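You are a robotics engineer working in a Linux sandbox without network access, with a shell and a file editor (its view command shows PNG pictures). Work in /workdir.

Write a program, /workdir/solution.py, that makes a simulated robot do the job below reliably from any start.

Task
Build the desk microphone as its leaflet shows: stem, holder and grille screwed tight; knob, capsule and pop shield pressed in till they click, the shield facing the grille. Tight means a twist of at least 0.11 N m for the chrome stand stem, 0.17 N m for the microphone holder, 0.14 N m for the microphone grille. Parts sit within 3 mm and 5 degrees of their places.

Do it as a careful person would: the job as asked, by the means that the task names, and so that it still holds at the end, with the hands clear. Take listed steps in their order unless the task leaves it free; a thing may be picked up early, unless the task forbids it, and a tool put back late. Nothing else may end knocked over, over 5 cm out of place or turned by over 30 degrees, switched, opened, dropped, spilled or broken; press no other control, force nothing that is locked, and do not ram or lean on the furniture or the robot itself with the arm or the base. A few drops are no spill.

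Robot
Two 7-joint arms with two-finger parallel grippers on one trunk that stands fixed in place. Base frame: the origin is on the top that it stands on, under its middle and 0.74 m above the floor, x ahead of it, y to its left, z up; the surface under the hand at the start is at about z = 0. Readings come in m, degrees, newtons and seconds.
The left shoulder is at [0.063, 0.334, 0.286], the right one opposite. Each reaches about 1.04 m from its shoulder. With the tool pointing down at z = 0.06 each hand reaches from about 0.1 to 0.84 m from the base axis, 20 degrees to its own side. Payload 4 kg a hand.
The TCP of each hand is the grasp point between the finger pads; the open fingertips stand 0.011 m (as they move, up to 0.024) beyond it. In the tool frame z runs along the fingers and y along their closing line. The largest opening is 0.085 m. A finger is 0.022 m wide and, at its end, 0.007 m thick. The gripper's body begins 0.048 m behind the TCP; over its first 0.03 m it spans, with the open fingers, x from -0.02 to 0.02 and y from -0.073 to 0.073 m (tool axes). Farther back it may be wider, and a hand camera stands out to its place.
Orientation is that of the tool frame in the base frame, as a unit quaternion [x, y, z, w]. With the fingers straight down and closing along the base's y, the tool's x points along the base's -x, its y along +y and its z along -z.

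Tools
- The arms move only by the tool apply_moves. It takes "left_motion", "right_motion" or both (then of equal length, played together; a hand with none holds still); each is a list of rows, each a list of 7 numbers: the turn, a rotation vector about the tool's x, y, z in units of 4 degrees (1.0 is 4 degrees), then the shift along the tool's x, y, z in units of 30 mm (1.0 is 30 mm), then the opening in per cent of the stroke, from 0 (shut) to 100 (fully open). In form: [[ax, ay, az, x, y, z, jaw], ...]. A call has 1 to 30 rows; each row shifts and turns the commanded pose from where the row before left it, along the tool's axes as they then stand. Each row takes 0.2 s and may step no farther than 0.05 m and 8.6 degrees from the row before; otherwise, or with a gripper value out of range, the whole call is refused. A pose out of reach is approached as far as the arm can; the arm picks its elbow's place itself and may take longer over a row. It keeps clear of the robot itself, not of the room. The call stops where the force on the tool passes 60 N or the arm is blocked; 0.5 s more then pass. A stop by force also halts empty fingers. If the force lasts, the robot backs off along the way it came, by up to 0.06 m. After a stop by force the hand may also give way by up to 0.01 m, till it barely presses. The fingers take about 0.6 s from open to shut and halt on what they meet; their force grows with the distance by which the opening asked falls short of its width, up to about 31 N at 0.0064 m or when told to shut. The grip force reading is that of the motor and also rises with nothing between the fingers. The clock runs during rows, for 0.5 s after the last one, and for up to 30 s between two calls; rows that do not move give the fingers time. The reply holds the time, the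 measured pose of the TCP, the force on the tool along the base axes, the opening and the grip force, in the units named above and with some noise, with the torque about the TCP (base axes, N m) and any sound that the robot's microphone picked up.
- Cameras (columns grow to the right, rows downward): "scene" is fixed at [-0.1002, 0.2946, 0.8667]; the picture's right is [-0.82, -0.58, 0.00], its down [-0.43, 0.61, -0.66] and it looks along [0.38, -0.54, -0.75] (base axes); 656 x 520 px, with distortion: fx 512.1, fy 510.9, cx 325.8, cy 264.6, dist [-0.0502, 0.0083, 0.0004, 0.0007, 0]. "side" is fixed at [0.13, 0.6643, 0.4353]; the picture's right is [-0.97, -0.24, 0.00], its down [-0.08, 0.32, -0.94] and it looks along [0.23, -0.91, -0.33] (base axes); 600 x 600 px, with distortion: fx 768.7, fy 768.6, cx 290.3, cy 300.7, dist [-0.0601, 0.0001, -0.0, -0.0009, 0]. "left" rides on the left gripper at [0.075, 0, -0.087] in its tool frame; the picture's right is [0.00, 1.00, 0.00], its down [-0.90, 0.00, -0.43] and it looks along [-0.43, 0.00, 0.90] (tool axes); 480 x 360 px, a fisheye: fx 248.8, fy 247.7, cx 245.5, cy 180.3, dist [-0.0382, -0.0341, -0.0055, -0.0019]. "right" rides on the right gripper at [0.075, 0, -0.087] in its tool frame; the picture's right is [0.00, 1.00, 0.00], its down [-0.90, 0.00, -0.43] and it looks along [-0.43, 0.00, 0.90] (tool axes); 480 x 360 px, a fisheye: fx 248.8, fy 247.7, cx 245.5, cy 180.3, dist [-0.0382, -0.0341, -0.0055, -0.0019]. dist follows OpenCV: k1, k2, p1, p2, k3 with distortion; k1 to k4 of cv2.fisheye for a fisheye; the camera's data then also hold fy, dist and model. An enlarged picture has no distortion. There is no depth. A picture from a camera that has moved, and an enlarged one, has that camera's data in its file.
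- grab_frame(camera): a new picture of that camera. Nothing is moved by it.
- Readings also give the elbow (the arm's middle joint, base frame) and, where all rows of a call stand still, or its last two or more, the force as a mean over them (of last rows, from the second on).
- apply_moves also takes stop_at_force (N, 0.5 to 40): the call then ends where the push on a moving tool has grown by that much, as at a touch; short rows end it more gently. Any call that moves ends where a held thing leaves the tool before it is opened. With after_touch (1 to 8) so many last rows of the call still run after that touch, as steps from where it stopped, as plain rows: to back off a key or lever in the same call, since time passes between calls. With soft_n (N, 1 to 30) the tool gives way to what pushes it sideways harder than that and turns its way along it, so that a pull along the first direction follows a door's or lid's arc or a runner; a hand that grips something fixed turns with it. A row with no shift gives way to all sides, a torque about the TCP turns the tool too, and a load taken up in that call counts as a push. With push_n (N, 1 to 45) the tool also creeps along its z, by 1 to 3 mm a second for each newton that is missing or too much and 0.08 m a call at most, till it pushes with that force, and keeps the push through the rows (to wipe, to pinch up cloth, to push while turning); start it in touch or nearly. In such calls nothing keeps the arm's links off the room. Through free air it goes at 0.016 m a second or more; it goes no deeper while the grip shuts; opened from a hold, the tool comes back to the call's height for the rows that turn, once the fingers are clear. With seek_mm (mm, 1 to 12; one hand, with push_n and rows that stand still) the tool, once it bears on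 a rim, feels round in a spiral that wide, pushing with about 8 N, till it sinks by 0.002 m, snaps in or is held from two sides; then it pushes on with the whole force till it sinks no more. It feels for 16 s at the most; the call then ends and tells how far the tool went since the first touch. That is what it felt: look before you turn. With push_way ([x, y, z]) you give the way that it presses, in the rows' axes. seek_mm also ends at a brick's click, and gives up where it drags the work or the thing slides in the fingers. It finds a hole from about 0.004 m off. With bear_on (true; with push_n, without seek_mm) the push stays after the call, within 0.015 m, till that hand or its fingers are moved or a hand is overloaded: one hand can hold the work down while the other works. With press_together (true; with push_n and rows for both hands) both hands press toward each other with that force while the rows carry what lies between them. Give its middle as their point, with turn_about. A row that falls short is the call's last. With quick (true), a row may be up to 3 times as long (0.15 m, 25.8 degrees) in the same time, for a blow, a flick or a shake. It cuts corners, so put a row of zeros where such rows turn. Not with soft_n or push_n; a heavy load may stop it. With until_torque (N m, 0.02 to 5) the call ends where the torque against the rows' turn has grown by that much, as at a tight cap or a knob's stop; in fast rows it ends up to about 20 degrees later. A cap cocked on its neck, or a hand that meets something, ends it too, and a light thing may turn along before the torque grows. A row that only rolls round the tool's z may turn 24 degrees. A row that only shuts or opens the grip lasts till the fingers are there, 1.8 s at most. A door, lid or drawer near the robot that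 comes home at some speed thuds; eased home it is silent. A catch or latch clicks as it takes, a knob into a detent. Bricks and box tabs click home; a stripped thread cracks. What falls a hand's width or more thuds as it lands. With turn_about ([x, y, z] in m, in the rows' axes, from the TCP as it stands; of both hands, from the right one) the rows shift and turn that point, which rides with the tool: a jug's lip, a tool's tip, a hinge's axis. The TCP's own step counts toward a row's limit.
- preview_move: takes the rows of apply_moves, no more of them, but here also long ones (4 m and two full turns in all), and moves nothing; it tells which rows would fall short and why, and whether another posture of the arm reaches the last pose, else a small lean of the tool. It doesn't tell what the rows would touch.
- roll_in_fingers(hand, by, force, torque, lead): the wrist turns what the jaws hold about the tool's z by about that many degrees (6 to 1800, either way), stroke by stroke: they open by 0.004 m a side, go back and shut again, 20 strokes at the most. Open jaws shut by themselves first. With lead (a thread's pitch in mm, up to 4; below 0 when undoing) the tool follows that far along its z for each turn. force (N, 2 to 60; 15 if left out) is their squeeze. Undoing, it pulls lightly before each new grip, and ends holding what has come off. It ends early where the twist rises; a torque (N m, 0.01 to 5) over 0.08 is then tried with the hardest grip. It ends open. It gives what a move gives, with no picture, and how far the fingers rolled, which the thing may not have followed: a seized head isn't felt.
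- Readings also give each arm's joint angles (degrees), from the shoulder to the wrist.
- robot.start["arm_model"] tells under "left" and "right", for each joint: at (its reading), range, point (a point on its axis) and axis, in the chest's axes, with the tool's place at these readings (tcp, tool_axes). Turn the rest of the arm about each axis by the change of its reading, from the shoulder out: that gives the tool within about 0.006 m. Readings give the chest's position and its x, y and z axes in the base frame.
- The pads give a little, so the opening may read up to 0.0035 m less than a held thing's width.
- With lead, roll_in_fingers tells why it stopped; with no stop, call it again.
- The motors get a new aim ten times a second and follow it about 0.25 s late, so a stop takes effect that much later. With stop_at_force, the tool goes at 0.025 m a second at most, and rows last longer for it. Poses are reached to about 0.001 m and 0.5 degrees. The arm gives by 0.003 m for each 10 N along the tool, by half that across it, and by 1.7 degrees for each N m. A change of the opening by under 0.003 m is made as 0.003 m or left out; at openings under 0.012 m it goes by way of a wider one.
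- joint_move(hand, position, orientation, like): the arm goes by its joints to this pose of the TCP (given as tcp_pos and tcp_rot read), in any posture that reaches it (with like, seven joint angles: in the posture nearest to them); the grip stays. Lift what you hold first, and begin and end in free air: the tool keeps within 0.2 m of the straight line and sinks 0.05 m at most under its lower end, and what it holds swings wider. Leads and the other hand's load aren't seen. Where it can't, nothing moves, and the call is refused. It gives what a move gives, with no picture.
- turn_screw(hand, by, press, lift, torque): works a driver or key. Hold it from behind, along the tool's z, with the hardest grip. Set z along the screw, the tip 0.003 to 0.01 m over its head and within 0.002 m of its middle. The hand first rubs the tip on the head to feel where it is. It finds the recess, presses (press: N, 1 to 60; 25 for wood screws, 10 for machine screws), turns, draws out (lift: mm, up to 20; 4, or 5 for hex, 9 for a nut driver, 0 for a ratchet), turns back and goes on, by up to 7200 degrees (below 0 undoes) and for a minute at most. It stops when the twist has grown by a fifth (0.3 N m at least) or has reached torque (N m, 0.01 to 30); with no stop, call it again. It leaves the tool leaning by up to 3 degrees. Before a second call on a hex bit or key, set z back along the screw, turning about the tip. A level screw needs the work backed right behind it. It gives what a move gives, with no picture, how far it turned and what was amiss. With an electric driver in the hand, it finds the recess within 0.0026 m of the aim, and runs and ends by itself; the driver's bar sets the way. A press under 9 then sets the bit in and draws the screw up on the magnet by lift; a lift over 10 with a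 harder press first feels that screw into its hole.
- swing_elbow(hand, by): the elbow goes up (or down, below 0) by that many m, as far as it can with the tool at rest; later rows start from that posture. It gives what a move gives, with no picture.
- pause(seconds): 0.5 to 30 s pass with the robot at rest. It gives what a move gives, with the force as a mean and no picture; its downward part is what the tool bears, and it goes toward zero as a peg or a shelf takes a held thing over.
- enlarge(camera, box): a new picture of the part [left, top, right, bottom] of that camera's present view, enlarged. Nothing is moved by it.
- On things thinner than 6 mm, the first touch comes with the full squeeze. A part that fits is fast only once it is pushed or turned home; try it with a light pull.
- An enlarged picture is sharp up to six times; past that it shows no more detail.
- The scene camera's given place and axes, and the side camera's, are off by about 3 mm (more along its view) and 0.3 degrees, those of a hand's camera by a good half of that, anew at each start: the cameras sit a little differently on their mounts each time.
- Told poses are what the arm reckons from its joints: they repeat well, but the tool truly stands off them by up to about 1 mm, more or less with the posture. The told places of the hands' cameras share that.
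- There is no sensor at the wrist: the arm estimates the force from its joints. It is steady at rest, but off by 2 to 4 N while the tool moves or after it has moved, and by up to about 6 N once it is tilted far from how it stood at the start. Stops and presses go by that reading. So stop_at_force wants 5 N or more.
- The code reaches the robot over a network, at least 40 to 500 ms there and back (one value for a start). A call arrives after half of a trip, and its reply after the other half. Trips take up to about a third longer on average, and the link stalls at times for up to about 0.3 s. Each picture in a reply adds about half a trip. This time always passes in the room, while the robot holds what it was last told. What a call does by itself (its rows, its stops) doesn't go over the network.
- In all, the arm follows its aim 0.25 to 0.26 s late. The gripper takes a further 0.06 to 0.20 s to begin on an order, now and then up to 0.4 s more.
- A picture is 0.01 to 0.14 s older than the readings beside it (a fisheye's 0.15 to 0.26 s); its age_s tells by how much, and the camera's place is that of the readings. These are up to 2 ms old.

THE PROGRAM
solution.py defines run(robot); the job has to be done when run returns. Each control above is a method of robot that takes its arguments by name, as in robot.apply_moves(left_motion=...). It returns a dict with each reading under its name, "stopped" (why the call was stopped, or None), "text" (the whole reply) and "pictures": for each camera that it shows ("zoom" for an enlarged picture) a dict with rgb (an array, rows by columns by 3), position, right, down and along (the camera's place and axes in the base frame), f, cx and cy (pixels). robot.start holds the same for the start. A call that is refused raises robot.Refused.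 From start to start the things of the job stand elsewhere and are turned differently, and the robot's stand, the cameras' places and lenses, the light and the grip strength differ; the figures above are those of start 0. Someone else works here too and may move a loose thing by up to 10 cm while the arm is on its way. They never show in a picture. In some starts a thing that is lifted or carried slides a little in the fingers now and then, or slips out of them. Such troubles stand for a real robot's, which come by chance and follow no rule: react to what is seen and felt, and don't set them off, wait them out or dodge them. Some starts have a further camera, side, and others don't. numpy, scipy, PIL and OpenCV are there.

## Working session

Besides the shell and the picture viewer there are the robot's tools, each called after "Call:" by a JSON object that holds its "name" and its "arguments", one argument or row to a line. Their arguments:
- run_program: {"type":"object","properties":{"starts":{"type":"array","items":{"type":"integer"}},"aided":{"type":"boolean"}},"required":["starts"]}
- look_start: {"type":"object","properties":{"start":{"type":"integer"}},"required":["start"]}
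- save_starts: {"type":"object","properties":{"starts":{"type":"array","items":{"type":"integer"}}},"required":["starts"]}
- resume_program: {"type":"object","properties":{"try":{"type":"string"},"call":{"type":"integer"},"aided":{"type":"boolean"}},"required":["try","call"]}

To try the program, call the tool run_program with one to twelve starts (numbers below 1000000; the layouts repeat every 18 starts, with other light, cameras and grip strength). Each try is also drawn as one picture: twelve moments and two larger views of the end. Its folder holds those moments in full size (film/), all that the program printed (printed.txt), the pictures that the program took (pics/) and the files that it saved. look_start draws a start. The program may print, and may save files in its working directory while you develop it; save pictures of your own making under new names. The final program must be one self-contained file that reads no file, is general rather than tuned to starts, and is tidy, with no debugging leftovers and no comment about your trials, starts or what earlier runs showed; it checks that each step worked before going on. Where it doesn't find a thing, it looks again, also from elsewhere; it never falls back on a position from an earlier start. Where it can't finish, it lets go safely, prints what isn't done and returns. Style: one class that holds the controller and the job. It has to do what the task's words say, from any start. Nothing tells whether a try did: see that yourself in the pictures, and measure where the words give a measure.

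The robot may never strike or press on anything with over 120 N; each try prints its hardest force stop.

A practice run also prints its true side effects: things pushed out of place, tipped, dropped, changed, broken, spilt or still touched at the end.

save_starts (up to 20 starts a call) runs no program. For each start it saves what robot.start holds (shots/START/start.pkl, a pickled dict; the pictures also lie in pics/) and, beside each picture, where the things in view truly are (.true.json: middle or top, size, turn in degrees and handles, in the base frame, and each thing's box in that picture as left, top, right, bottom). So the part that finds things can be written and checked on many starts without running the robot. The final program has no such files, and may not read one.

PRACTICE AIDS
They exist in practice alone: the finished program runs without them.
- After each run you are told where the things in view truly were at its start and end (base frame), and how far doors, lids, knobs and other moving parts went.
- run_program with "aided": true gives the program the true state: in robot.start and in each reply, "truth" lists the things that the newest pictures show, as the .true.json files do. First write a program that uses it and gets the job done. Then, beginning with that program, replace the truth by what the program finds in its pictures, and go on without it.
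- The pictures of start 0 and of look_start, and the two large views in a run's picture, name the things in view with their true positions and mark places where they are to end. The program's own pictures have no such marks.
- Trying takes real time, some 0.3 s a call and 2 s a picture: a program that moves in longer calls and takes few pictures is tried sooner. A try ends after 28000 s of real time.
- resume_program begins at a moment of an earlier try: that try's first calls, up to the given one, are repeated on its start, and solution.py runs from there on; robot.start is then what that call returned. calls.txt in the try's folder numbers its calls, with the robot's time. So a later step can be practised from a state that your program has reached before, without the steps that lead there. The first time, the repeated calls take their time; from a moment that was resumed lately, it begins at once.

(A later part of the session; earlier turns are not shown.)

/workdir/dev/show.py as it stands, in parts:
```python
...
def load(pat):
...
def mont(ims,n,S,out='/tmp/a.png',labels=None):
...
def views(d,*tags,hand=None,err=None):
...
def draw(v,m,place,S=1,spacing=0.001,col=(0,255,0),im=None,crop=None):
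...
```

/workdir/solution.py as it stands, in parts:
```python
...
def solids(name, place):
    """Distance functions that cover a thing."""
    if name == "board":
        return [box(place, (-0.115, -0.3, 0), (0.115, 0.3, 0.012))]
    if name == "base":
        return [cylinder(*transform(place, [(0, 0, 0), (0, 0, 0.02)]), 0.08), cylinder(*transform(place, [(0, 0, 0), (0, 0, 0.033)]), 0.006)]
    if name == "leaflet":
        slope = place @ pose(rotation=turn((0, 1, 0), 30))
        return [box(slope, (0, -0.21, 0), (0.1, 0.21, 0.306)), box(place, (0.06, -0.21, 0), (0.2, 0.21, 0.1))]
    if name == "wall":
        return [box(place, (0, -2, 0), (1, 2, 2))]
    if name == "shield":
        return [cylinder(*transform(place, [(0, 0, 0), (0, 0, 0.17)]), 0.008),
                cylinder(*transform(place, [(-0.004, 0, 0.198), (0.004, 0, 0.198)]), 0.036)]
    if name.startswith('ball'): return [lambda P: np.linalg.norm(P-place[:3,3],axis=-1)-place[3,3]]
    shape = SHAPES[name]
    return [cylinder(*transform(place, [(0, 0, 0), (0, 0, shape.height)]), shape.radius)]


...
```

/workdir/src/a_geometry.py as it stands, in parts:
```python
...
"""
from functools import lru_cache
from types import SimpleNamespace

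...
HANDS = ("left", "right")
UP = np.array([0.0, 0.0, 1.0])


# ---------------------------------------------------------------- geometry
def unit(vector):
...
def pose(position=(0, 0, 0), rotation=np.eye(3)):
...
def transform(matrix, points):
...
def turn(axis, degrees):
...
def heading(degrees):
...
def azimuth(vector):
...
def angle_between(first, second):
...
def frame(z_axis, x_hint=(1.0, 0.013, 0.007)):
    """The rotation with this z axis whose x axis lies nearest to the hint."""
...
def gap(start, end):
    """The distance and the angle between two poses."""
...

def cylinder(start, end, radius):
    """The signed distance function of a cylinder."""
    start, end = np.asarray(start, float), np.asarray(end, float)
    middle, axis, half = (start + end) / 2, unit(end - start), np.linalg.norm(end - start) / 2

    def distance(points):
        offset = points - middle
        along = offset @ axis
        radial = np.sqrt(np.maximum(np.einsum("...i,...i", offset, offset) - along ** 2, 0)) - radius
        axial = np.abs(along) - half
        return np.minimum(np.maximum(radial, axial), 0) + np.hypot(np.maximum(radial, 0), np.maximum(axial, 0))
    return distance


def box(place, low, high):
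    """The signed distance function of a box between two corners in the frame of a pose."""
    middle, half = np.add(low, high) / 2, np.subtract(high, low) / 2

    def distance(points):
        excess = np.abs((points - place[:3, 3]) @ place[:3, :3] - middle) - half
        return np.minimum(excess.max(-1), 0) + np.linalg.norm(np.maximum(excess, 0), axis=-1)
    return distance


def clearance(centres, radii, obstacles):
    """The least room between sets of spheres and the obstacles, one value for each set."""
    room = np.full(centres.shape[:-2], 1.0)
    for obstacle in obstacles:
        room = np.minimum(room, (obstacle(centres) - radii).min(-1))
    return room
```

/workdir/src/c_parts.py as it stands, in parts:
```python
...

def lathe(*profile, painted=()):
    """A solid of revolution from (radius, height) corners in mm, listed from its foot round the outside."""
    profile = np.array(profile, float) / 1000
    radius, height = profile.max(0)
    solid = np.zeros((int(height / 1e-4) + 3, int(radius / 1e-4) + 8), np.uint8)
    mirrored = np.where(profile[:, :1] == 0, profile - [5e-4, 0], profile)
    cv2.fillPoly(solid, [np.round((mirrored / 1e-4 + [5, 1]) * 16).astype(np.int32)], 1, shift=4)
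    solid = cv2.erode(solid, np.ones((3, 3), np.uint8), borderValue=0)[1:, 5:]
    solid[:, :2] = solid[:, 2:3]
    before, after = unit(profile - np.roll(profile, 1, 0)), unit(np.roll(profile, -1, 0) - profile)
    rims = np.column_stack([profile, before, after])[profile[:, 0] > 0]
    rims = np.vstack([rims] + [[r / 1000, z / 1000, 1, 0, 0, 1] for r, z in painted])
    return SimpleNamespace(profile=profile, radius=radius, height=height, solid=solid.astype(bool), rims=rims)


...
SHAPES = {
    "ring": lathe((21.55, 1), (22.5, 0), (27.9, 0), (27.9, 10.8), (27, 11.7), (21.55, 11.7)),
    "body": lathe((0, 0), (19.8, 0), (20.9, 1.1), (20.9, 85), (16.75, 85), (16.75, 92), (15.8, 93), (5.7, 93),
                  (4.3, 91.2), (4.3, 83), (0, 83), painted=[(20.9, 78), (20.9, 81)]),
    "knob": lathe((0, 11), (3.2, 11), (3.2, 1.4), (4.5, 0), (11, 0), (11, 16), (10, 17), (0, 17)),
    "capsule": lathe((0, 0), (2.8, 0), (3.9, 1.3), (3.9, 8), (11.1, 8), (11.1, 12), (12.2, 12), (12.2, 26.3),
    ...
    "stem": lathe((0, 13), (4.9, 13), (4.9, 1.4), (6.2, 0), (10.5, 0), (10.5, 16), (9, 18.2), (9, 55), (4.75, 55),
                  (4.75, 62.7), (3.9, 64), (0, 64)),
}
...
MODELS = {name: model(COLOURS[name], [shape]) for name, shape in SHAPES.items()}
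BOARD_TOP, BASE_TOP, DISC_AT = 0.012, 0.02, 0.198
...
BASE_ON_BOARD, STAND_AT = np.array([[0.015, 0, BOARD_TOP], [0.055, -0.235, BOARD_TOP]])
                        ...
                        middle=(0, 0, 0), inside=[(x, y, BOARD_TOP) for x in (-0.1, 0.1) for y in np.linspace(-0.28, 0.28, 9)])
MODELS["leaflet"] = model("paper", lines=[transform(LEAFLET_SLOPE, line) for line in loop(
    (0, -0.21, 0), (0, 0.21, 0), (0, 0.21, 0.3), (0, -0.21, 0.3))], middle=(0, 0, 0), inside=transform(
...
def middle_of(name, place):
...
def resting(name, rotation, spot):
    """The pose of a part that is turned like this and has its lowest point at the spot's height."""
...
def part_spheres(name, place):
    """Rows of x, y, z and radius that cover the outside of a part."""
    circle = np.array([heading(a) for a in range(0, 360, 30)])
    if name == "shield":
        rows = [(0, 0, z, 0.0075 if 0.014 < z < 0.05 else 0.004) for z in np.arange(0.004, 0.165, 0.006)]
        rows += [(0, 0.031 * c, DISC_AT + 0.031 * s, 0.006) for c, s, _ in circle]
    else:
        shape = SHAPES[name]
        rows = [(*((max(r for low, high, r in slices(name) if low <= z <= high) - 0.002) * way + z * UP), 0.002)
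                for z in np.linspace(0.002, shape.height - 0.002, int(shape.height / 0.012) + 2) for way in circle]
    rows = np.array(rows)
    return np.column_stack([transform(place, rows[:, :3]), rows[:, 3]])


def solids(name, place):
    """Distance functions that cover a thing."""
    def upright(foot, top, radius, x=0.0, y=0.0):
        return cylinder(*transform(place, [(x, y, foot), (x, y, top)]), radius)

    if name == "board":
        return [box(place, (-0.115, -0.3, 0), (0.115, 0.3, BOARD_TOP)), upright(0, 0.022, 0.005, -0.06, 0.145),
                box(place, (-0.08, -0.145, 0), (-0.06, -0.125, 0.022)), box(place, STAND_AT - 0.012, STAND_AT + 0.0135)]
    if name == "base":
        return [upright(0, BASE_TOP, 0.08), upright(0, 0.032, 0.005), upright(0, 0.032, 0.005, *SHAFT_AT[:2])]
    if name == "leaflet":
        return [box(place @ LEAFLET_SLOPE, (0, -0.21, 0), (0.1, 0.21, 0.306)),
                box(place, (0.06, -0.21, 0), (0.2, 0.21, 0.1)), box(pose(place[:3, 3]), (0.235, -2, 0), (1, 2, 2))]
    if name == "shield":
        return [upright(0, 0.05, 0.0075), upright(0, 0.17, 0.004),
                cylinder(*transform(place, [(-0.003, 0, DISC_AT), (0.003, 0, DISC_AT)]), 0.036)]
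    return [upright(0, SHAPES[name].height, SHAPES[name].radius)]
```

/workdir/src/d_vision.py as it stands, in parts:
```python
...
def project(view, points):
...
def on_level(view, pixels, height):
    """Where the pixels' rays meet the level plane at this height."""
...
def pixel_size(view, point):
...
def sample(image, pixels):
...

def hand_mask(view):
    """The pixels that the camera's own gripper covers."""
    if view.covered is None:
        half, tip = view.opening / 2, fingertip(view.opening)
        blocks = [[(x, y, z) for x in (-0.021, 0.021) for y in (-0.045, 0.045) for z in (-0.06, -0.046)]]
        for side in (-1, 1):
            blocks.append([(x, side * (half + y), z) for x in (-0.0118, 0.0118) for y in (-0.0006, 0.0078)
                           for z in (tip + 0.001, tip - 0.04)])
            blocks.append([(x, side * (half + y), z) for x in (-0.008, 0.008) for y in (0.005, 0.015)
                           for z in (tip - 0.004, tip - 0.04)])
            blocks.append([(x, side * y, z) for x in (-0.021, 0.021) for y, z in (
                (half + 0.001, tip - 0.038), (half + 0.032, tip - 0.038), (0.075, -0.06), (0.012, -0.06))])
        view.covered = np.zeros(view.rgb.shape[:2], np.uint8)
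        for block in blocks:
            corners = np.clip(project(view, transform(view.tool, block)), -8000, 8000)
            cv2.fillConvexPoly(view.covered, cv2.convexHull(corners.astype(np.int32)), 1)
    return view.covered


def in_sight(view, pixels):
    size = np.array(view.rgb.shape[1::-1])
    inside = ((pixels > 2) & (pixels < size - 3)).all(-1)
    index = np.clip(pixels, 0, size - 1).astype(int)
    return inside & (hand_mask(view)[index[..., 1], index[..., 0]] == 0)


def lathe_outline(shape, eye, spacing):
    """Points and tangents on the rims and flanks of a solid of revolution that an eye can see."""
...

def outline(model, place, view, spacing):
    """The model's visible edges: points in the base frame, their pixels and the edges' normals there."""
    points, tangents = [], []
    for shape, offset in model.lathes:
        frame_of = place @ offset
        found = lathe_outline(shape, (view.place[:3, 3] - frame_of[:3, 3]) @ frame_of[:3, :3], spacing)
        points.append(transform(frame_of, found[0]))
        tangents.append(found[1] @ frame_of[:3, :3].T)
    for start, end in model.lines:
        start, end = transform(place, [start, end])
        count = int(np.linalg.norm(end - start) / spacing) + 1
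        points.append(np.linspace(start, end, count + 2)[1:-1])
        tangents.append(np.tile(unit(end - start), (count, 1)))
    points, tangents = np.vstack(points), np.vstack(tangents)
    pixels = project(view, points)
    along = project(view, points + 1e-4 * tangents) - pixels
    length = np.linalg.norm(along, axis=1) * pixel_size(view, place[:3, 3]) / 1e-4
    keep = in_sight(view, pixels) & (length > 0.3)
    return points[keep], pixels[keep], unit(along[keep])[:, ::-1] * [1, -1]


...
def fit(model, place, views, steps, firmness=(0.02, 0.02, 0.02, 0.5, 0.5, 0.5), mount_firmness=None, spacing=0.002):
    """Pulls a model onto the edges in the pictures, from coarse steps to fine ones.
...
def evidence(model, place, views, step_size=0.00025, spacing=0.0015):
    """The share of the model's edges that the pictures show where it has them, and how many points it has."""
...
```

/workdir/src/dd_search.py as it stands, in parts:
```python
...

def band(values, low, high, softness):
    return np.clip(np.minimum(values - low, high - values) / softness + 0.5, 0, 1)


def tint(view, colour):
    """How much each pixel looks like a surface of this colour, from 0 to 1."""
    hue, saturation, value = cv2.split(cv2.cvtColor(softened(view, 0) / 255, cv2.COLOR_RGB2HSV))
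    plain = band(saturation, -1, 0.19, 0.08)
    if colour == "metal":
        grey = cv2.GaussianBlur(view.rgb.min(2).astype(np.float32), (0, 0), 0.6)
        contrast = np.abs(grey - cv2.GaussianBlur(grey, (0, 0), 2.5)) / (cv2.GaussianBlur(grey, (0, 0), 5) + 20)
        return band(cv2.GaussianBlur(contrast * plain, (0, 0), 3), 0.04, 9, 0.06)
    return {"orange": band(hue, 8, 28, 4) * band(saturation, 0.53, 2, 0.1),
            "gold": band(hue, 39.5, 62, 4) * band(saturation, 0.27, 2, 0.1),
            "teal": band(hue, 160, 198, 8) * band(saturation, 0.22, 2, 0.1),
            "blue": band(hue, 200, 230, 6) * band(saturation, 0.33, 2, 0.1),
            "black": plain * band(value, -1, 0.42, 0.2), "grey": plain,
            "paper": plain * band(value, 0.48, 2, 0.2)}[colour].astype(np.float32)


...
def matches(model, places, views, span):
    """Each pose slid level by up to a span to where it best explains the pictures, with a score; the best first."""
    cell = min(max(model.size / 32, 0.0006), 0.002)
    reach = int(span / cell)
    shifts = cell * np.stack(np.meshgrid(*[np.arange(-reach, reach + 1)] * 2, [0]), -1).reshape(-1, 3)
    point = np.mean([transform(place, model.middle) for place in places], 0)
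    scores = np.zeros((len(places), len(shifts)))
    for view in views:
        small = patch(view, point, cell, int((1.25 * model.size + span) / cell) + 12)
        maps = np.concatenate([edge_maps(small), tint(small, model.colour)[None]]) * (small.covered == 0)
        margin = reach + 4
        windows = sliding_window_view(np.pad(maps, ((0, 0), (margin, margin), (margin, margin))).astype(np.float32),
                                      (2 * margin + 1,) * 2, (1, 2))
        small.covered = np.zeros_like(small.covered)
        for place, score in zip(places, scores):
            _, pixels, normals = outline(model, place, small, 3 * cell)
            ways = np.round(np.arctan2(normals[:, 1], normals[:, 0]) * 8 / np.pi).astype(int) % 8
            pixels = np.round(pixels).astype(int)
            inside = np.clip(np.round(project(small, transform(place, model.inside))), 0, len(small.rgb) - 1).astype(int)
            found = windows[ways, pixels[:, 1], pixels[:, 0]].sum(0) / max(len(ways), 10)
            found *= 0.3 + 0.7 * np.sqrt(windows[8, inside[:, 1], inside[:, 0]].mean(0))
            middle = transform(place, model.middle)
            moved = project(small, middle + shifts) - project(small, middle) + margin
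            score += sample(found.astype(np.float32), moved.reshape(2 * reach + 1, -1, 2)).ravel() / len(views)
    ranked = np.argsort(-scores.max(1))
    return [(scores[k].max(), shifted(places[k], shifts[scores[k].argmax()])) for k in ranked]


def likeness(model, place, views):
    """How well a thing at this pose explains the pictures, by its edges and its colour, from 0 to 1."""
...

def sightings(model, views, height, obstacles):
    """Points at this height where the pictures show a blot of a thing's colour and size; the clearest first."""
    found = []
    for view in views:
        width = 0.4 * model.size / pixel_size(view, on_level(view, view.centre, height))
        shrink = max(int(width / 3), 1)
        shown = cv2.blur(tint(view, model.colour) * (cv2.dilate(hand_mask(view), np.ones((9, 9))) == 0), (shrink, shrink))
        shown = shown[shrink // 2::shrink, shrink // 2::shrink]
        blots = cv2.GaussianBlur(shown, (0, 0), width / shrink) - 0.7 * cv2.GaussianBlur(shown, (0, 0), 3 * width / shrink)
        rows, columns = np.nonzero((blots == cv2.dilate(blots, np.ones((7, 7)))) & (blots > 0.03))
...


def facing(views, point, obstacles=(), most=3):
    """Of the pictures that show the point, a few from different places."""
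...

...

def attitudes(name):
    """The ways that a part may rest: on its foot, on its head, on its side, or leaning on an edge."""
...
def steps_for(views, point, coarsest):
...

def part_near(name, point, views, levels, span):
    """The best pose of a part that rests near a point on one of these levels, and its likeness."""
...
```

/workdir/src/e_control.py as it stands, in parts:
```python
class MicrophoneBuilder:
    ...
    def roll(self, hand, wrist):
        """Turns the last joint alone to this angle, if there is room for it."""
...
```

View /tmp/a.png

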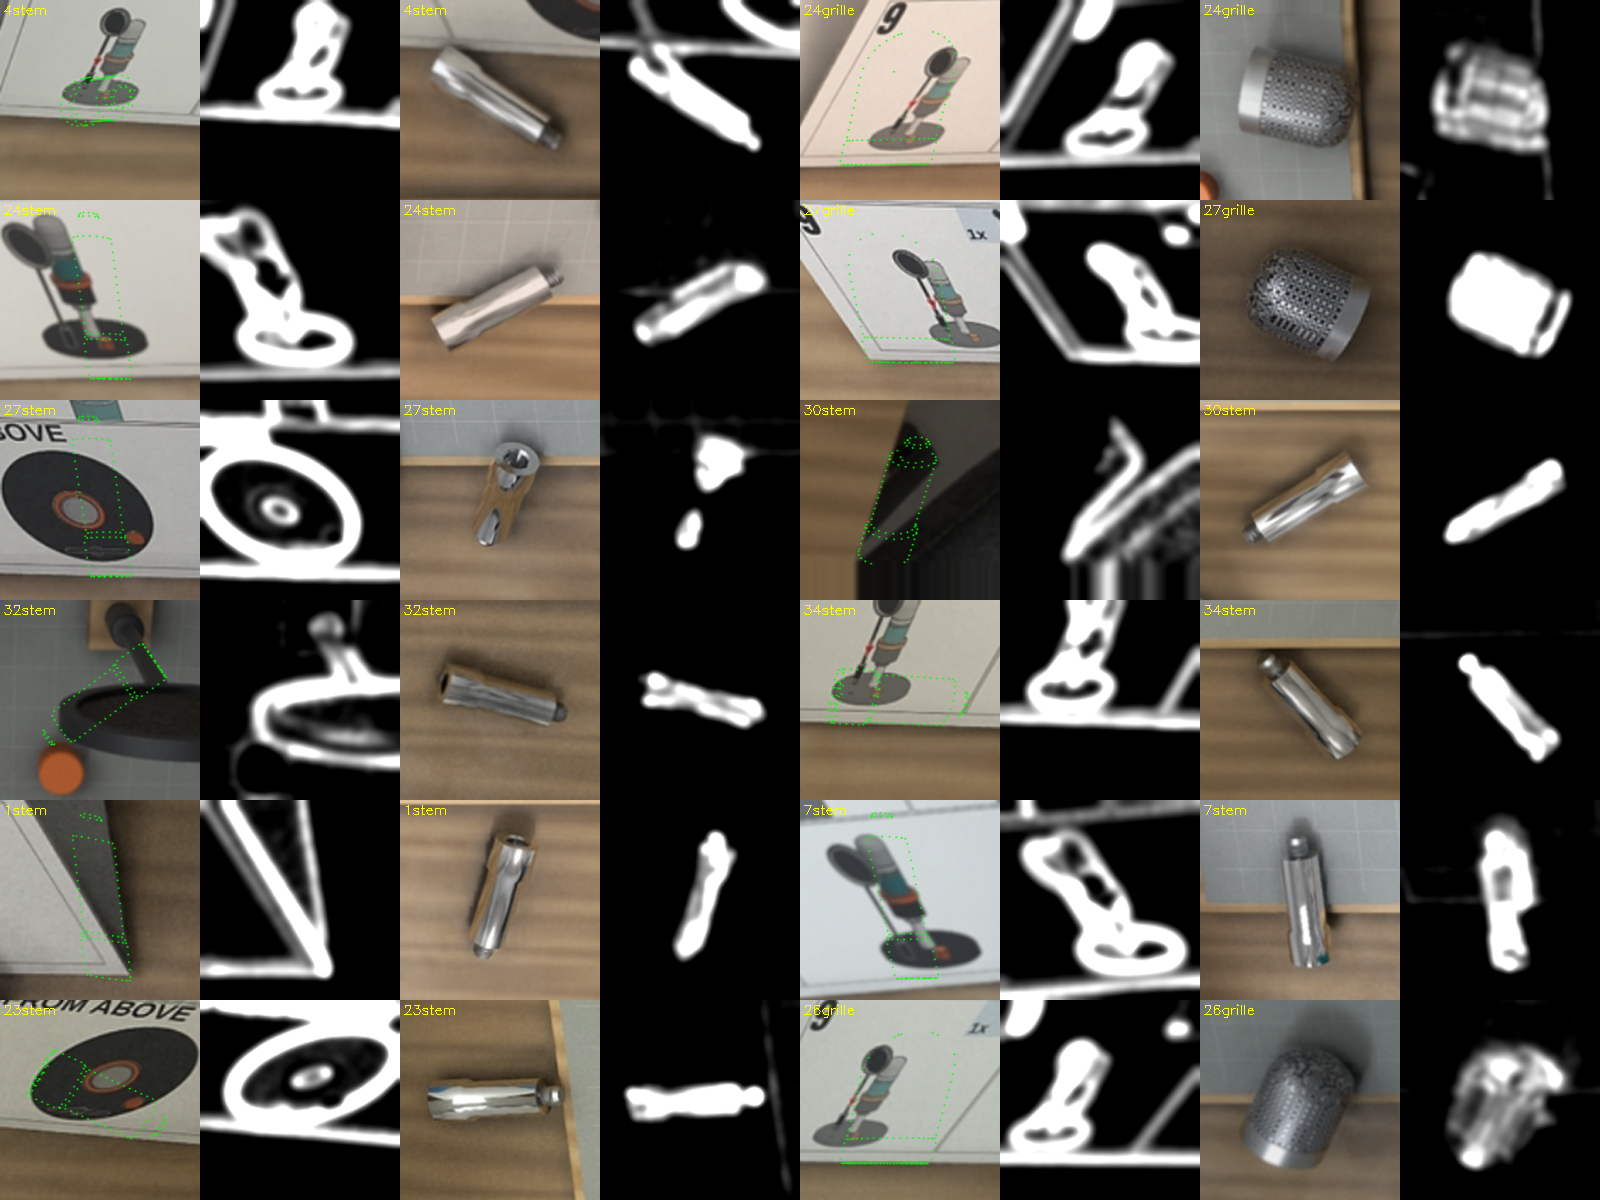

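```bash
cd /workdir && python3 - <<'E'
s=open('src/a_geometry.py').read()
s=s[:s.index("def cylinder(")]+'''def cylinder(start, end, radius):
    """A solid cylinder: its signed distance function and points that enclose it."""
    start, end = np.asarray(start, float), np.asarray(end, float)
    middle, axis, half = (start + end) / 2, unit(end - start), np.linalg.norm(end - start) / 2

    def distance(points):
        offset = points - middle
        along = offset @ axis
        radial = np.sqrt(np.maximum(np.einsum("...i,...i", offset, offset) - along ** 2, 0)) - radius
        axial = np.abs(along) - half
        return np.minimum(np.maximum(radial, axial), 0) + np.hypot(np.maximum(radial, 0), np.maximum(axial, 0))
    rim = 1.02 * radius * CIRCLE @ frame(axis).T
    return SimpleNamespace(distance=distance, corners=np.vstack([start + rim, end + rim]))


def box(place, low, high):
    """A solid box between two corners in the frame of a pose."""
    middle, half = np.add(low, high) / 2, np.subtract(high, low) / 2

    def distance(points):
        excess = np.abs((points - place[:3, 3]) @ place[:3, :3] - middle) - half
        x, y, z = np.moveaxis(excess, -1, 0)
        outside = np.maximum(excess, 0)
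        return np.minimum(np.maximum(np.maximum(x, y), z), 0) + np.sqrt(np.einsum("...i,...i", outside, outside))
    return SimpleNamespace(distance=distance, corners=transform(place, list(product(*zip(low, high)))))


def clearance(centres, radii, solids):
    """The least room between sets of spheres and the solids, one value for each set and 0.06 at most."""
    room = np.full(centres.shape[:-2], 0.06)
    middles = centres.mean(-2)
    extents = (np.linalg.norm(centres - middles[..., None, :], axis=-1) + radii).max(-1)
    for solid in solids:
        near = solid.distance(middles) - extents < room
        if near.any():
            room[near] = np.minimum(room[near], (solid.distance(centres[near]) - radii).min(-1))
    return room
'''
s=s.replace("from functools import lru_cache\n","from itertools import product\n")
s=s.replace('''UP = np.array([0.0, 0.0, 1.0])
''','''UP = np.array([0.0, 0.0, 1.0])
CIRCLE = np.array([(np.cos(a), np.sin(a), 0.0) for a in np.arange(16) * np.pi / 8])
''')
open('src/a_geometry.py','w').write(s)

s=open('src/c_parts.py').read()
s=s.replace('''    circle = np.array([heading(a) for a in range(0, 360, 30)])
''','').replace("for c, s, _ in circle]","for c, s, _ in CIRCLE]").replace("for way in circle]","for way in CIRCLE]")
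s=s.replace('''box(place, (0.06, -0.21, 0), (0.2, 0.21, 0.1)), box(pose(place[:3, 3]), (0.235, -2, 0), (1, 2, 2))]''','''box(place, (0.06, -0.21, 0), (0.2, 0.21, 0.1))]
    if name == "wall":
        return [box(place, (0, -2, 0), (1, 2, 2))]
    if name == "cloth":
        return [box(place, (-1, -1, 0), (1, 1, 0.05))]''')
s=s.replace('"""Distance functions that cover a thing."""','"""Solids that cover a thing."""')
open('src/c_parts.py','w').write(s)

s=open('src/d_vision.py').read()
old=s[s.index("        view.covered = np.zeros(view.rgb"):s.index("def in_sight")]
s=s.replace(old,'''        view.covered = shadow(view, [transform(view.tool, block) for block in blocks])
    return view.covered


''')
s=s.replace('''def hand_mask(view):''','''def shadow(view, hulls):
    """The pixels that convex things with these corners cover."""
    mask = np.zeros(view.rgb.shape[:2], np.uint8)
    for corners in hulls:
        if ((corners - view.place[:3, 3]) @ view.place[:3, 2]).max() > 0.02:
            pixels = project(view, corners) - view.centre
            pixels = view.centre + pixels / np.maximum(np.abs(pixels).max(1, keepdims=True) / 8000, 1)
            cv2.fillConvexPoly(mask, cv2.convexHull(pixels.astype(np.int32)), 1)
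    return mask


def hand_mask(view):''')
open('src/d_vision.py','w').write(s)

s=open('src/dd_search.py').read()
old=s[s.index("def sightings("):s.index("def facing(")]
s=s.replace(old,'''def sightings(model, views, height, known):
    """Points at this height where the pictures show a blot of a thing's colour and size; the clearest first."""
    found = []
    for view in views:
        width = 0.4 * model.size / pixel_size(view, on_level(view, view.centre, height))
        shrink = max(int(width / 3), 1)
        taken = hand_mask(view) | shadow(view, [solid.corners for solid in known + view.robot])
        shown = cv2.blur(tint(view, model.colour) * (cv2.dilate(taken, np.ones((15, 15))) == 0), (shrink, shrink))
        shown = shown[shrink // 2::shrink, shrink // 2::shrink]
        blots = cv2.GaussianBlur(shown, (0, 0), width / shrink) - 0.7 * cv2.GaussianBlur(shown, (0, 0), 3 * width / shrink)
        rows, columns = np.nonzero((blots == cv2.dilate(blots, np.ones((7, 7)))) & (blots > 0.03))
        found += zip(blots[rows, columns], on_level(view, np.column_stack([columns, rows]) * shrink + shrink // 2, height))
    points = []
    for _, point in sorted(found, key=lambda entry: -entry[0]):
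        if all(np.linalg.norm(point - other) > 0.5 * model.size + 0.008 for other in points):
            points.append(point)
    return points


''')
old=s[s.index("def part_near("):]
s=s.replace(old,'''def best_match(model, places, views, span, firmness, known=()):
    """The likeness and pose of the best fit that comes from sliding these poses, of those clear of known solids."""
    tried, best = [], (0.0, None)
    for _, place in matches(model, places, views, span)[:30]:
        middle = transform(place, model.middle)
        if clearance(transform(place, model.inside)[None], 0.0, known)[0] > -0.004 and all(
                gap(place, other)[1] > 12 or abs(place[2, 3] - other[2, 3]) > 0.006 for other in tried):
            tried.append(place)
            place = fit(model, place, views, steps_for(views, middle, min(model.size / 70, 0.0012)), firmness)
            best = max(best, (likeness(model, place, views), place), key=lambda entry: entry[0])
        if len(tried) == 4:
            break
    return best


def find_base(views):
    model, best = MODELS["base"], (0.0, None)
    for point in sightings(model, views, BOARD_TOP + BASE_TOP, [])[:3]:
        shown = facing(views, point)
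        score, place = best_match(model, [pose([*point[:2], BOARD_TOP])], shown, 0.05, STANDING) if shown else best
        if score > best[0]:
            turned = [place @ pose(rotation=turn(UP, way)) for way in range(0, 360, 3)]
            details = SimpleNamespace(**{**vars(model), "lathes": model.lathes[2:]})
            place = max(turned, key=lambda option: evidence(details, option, shown, 0.0008)[0])
            best = score, fit(model, place, shown, steps_for(shown, point, 0.0008), STANDING)
    return best


def find_leaflet(views):
    """The leaflet's pose, from the front edge and the ends of the broad sheet of paper on the top."""
    xs, ys = np.meshgrid(np.arange(0.3, 0.7, 0.004), np.arange(-0.6, 0.5, 0.004), indexing="ij")
    grid, paper, seen = np.stack([xs, ys, 0 * xs], -1), 0 * xs, 0 * xs + 1e-9
    for view in views:
        pixels = project(view, grid)
        paper += in_sight(view, pixels) * sample(tint(view, "unwooden"), pixels)[..., 0]
        seen += in_sight(view, pixels)
    behind = cv2.blur((paper / seen).astype(np.float32), (1, 7))
    step = np.roll(behind, -4, 0) - np.roll(behind, 4, 0)
    step[:4] = step[-4:] = 0
    row, column = np.unravel_index(cv2.blur(step, (105, 1), borderType=cv2.BORDER_CONSTANT).argmax(), xs.shape)
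    shown = [view for view in views if in_sight(view, project(view, grid[row, max(column - 50, 0):column + 50])).sum() > 25]
    places = [pose(grid[row, column], turn(UP, way)) for way in np.arange(-12, 12.1, 1)]
    return best_match(MODELS["leaflet"], places, shown, 0.04, STANDING) if shown else (0.0, None)


def find_part(name, views, levels, known):
    """The likeness and pose of a loose part, wherever the pictures show it."""
    model, best = MODELS[name], (0.0, None)
    for point in sightings(model, views, 0.006 + 0.7 * SHAPES[name].radius, known)[:4]:
        shown = facing(views, point, known)
        if shown:
            places = [resting(name, rotation, [*point[:2], level]) for rotation in attitudes(name) for level in levels(point)]
            best = max(best, best_match(model, places, shown, 0.012 + 0.5 * model.size, LOOSE, known), key=lambda e: e[0])
    return best
''')
s=s.replace('''def band(values''','''STANDING, LOOSE = (0.004, 0.004, 0.0005, 0.001, 0.001, 0.05), (0.002, 0.002, 0.002, 0.1, 0.1, 1e-5)


def band(values''')
s=s.replace('''"grey": plain,
            "paper": plain * band(value, 0.48, 2, 0.2)}''','''"grey": plain,
            "unwooden": band(saturation, -1, 0.23, 0.08)}''')
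s=s.replace("    cell = min(max(model.size / 32, 0.0006), 0.002)\n","    cell = min(max(model.size / 32, 0.0006), 0.002)\n")
open('src/dd_search.py','w').write(s)
s=open('src/c_parts.py').read()
s=s.replace('model("paper"','model("unwooden"'); open('src/c_parts.py','w').write(s)
E
cat > /tmp/t10.py <<'E'
import sys,time; sys.path.insert(0,'/workdir/dev')
from show import *
D=load('00[78]*'); E=pickle.load(open('/workdir/dev/err.pkl','rb')); half=int(sys.argv[1]); res=[]
for s,d in list(D.items())[half::2]:
    T=d['truth']; V=views(d,'survey',err=E[s]); t0=time.time()
    rob=[cylinder((0,0,0),(0,0,0.075),0.052),box(pose(),(-0.12,-0.032,0.07),(0.072,0.032,0.11))]+[cylinder((0.063,y,0),(0.063,y,0.34),0.052) for y in(-0.334,0.334)]
    for v in V: v.robot=rob+[box(pose((0.2,-0.66 if v.hand=='left' else 0.66,0.4)),(-0.09,-0.09,-0.02),(0.09,0.09,0.1))]
    sc,B=find_base(V); line=f"{s}: base {sc:.2f} {np.linalg.norm(B[:2,3]-T['base']['centre'][:2])*1000:.0f} {azimuth(B[:3,0]):.1f} "
    sc,L=find_leaflet(V); R=turn(UP,T['leaflet']['yaw']+90); line+=f"leaf {sc:.2f} {(L[:2,3]-(np.array(T['leaflet']['centre'])-0.0965*R[:,0])[:2])*1000//1} {azimuth(L[:3,0])-T['leaflet']['yaw']-90:.1f} "
    b=fit(MODELS['board'],B@pose(-BASE_ON_BOARD),V,[0.001,0.0006],STANDING); line+=f"board {np.linalg.norm(b[:2,3]-T['board']['centre'][:2])*1000:.0f} {azimuth(b[:3,0]):.1f} "
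    S=b@pose(STAND_AT); W=facing(V,middle_of('shield',S)); S=fit(MODELS['shield'],S,W,[0.0015,0.001,0.0006],(0.002,0.002,0.001,0.04,0.04,0.2)); line+=f"sh {likeness(MODELS['shield'],S,W):.2f} {np.linalg.norm(middle_of('shield',S)-T['shield']['centre'])*1000:.0f} | "
    obs=solids('base',B)+solids('leaflet',L)+solids('shield',S)
    for n in SHAPES:
        c=np.array(T[n]['centre']); sc,P=find_part(n,V,lambda p:(0,0.012),obs); e=np.linalg.norm(middle_of(n,P)-c)*1000; dt=angle_between(P[:3,2],UP)-T[n]['tilt']
        if n in('stem','grille') or e>6: line+=f"{n[:4]} {sc:.2f} {e:.0f} {dt:.0f}{'!!' if e>6 or abs(dt)>6 else ''} | "
        obs=obs+solids(n,P); res.append((s,n,P))
    print(line,round(time.time()-t0),flush=True)
pickle.dump(res,open(f'/tmp/res{half}.pkl','wb'))
E
export OMP_NUM_THREADS=1 OPENBLAS_NUM_THREADS=1; python3 /tmp/t10.py 0 > /tmp/o1 2>&1 & python3 /tmp/t10.py 1 > /tmp/o2 2>&1; wait; cat /tmp/o1 /tmp/o2
```

```text
0: base 0.84 1 -0.2 leaf 1.00 [-1. -1.] 0.4 board 1 -0.0 sh 0.69 1 | gril 0.68 2 -2 | stem 0.46 1 0 |  11
10: base 0.82 0 -0.0 leaf 0.86 [ 0. -1.] -0.1 board 1 0.1 sh 0.69 1 | body 0.56 11 180!! | gril 0.69 3 -0 | stem 0.42 4 -2 |  9
4: base 0.75 2 -0.3 leaf 0.85 [-3. -1.] 0.3 board 2 0.0 sh 0.65 2 | gril 0.57 2 0 | stem 0.37 3 -3 |  11
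21: base 0.66 2 -0.3 leaf 0.86 [-2. -1.] -0.3 board 2 0.1 sh 0.38 4 | hold 0.49 381 87!! | gril 0.27 361 -84!! | stem 0.45 5 -0 |  11
24: base 0.77 2 -0.4 leaf 0.90 [-2. -2.] -0.0 board 2 0.0 sh 0.27 3 | gril 0.47 3 -4 | stem 0.27 4 -2 |  12
27: base 0.85 1 -0.1 leaf 1.00 [-1. -1.] -0.0 board 1 0.1 sh 0.72 2 | gril 0.41 14 5!! | stem 0.51 1 1 |  10
Traceback (most recent call last):
  File "/tmp/t10.py", line 11, in <module>
    S=b@pose(STAND_AT); W=facing(V,middle_of('shield',S)); S=fit(MODELS['shield'],S,W,[0.0015,0.001,0.0006],(0.002,0.002,0.001,0.04,0.04,0.2)); line+=f"sh {likeness(MODELS['shield'],S,W):.2f} {np.linalg.norm(middle_of('shield',S)-T['shield']['centre'])*1000:.0f} | "
                                                             ~~~^^^^^^^^^^^^^^^^^^^^^^^^^^^^^^^^^^^^^^^^^^^^^^^^^^^^^^^^^^^^^^^^^^^^^^^^^^^^^^
  File "src", line 572, in fit
ValueError: need at least one array to concatenate
1: base 0.76 1 -0.2 leaf 0.79 [1. 0.] 0.4 board 1 -0.1 sh 0.57 2 | gril 0.64 2 -1 | stem 0.37 16 -21!! |  9
2: base 0.76 2 -0.3 leaf 1.00 [-3. -1.] -0.2 board 2 0.0 sh 0.33 4 | caps 0.48 9 174!! | gril 0.52 3 -4 | stem 0.40 3 1 |  9
7: base 0.66 1 -0.5 leaf 0.66 [-1. -1.] -0.5 board 1 -0.2 sh 0.51 6 | gril 0.47 2 -2 | stem 0.37 7 2!! |  7
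23: base 0.66 1 -0.2 leaf 0.79 [ 1. -1.] 0.0 board 2 0.1 sh 0.69 1 | gril 0.62 2 -2 | stem 0.41 6 6!! |  11
26: base 0.73 1 -0.3 leaf 0.96 [-1. -1.] 0.4 board 2 0.1 sh 0.40 4 | gril 0.44 1 -2 | stem 0.40 5 -5 |  10
29: base 0.85 2 -0.4 leaf 0.92 [1. 0.] 0.5 board 1 0.1 sh 0.30 1 | body 0.57 7 179!! | gril 0.26 7 -8!! | stem 0.36 3 -6 |  10
31: base 0.81 1 -0.2 leaf 1.00 [0. 0.] -0.2 board 0 -0.0 sh 0.69 4 | gril 0.66 2 -5 | stem 0.40 1 -0 |  11
33: base 0.78 2 -0.0 leaf 0.89 [1. 2.] -0.3 board 1 0.1 sh 0.48 3 | caps 0.48 9 175!! | gril 0.58 1 -1 | stem 0.32 2 -1 |  11
35: base 0.74 1 -0.3 leaf 0.94 [-2. -2.] -0.1 board 1 0.0 sh 0.40 5 | gril 0.48 1 1 | stem 0.34 970 -3!! |  10
```

```bash
cd /workdir && python3 - <<'E'
s=open('src/c_parts.py').read()
s=s.replace("def lathe(*profile, painted=()):","def lathe(*profile, painted=(), mirrors=()):")
s=s.replace('''    """A solid of revolution from (radius, height) corners in mm, listed from its foot round the outside."""''','''    """A solid of revolution from (radius, height) corners in mm, listed from its foot round the outside.

    Painted rims are edges of colour alone. Mirrors are polished stretches, as radius, foot and top.
    """''')
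s=s.replace("solid=solid.astype(bool), rims=rims)","solid=solid.astype(bool), rims=rims,\n                           mirrors=np.reshape(mirrors, (-1, 3)) / 1000)")
s=s.replace("(4.75, 62.7), (3.9, 64), (0, 64)),","(4.75, 62.7), (3.9, 64), (0, 64), mirrors=[(10.5, 0, 16), (9, 18.2, 55)]),")
open('src/c_parts.py','w').write(s)
s=open('src/d_vision.py').read()
s=s.replace('''def outline(model''','''def mirrored_horizon(shape, eye, up, spacing):
    """Points where the polished stretches of a solid of revolution show the eye the edge of the table."""
    points = [np.zeros((0, 3))]
    for radius, foot, top in shape.mirrors:
        heights = np.arange(foot + spacing / 2, top, spacing)
        lean = (eye[2] - heights) * up[2] / max(np.hypot(*eye[:2]) * np.hypot(*up[:2]), 1e-9)
        heights, spread = heights[np.abs(lean) < 0.8], np.arccos(lean[np.abs(lean) < 0.8]) / 2
        halfway = np.radians(azimuth(unit(eye[:2]) + unit(up[:2])))
        points += [np.column_stack([radius * np.cos(angles), radius * np.sin(angles), heights])
                   for angles in (halfway + spread, halfway - spread)]
    return np.vstack(points)


def outline(model''')
old=s[s.index("        found = lathe_outline(shape, (view"):s.index("    for start, end in model.lines")]
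s=s.replace(old,'''        eye = (view.place[:3, 3] - frame_of[:3, 3]) @ frame_of[:3, :3]
        edges, ways = lathe_outline(shape, eye, spacing)
        horizon = mirrored_horizon(shape, eye, frame_of[2, :3], spacing)
        points.append(transform(frame_of, np.vstack([edges, horizon])))
        tangents.append(np.vstack([ways, np.tile(UP, (len(horizon), 1))]) @ frame_of[:3, :3].T)
''')
open('src/d_vision.py','w').write(s)
E
cat > /tmp/t12.py <<'E'
import sys,time; sys.path.insert(0,'/workdir/dev')
from show import *
D=load('007*'); E=pickle.load(open('/workdir/dev/err.pkl','rb')); ims=[]; rng=np.random.default_rng(0)
for s,d in D.items():
    line=f'{s}: '
    for n in SHAPES:
        V=views(d,n,err=E[s])[:2]
        if not V or (s,n)==(1,'holder'): continue
        c=np.array(d['truth'][n]['centre']); p=c+rng.normal(size=3)*0.002
        sc,P=best_match(MODELS[n],[resting(n,R,[*p[:2],l]) for R in attitudes(n) for l in (0,0.012)],V,0.012,LOOSE)
        e=np.linalg.norm(middle_of(n,P)-c)*1000; dt=angle_between(P[:3,2],UP)-d['truth'][n]['tilt']
        line+=f"{n[:4]}{len(V)} {sc:.2f} {e:.1f} {dt:.0f}{'!!' if e>3 or abs(dt)>4 else ''} | "
        if n=='stem': ims+=[draw(v,MODELS[n],P,2,0.002,crop=0.04) for v in V]
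    print(line)
mont(ims,4,400)
E
time python3 /tmp/t12.py
```

```text
0: body2 0.44 1.3 0 | knob1 0.87 0.7 0 | caps2 0.62 1.0 1 | hold2 0.91 0.9 0 | gril1 0.84 1.8 -0 | stem2 0.53 2.3 -3 | 
1: ring2 0.82 1.9 1 | body2 0.63 1.5 0 | knob2 0.41 2.8 3 | gril2 0.48 2.9 -1 | stem2 0.52 2.2 -1 | 
10: ring1 0.65 3.1 14!! | body2 0.50 1.2 0 | caps2 0.65 2.0 1 | hold2 0.94 0.9 0 | gril1 0.34 10.2 5!! | stem2 0.47 4.6 -2!! | 
2: ring2 0.92 1.5 0 | body2 0.69 1.9 -0 | knob1 0.86 0.6 0 | caps1 0.68 2.1 1 | hold2 0.95 1.6 0 | gril1 0.81 3.1 -2!! | stem1 0.32 11.8 12!! | 
4: ring2 0.89 1.7 1 | body2 0.50 1.6 0 | knob2 0.74 1.6 1 | caps1 0.84 3.2 -1!! | hold2 0.92 1.5 0 | gril2 0.63 2.6 2 | stem2 0.41 3.0 -3!! | 
7: ring2 0.93 1.1 1 | body2 0.36 1.2 0 | caps2 0.58 0.6 1 | hold2 0.87 0.6 0 | stem2 0.28 3.7 -6!! | 
real	0m9.643s
user	0m9.802s
sys	0m0.248s
```

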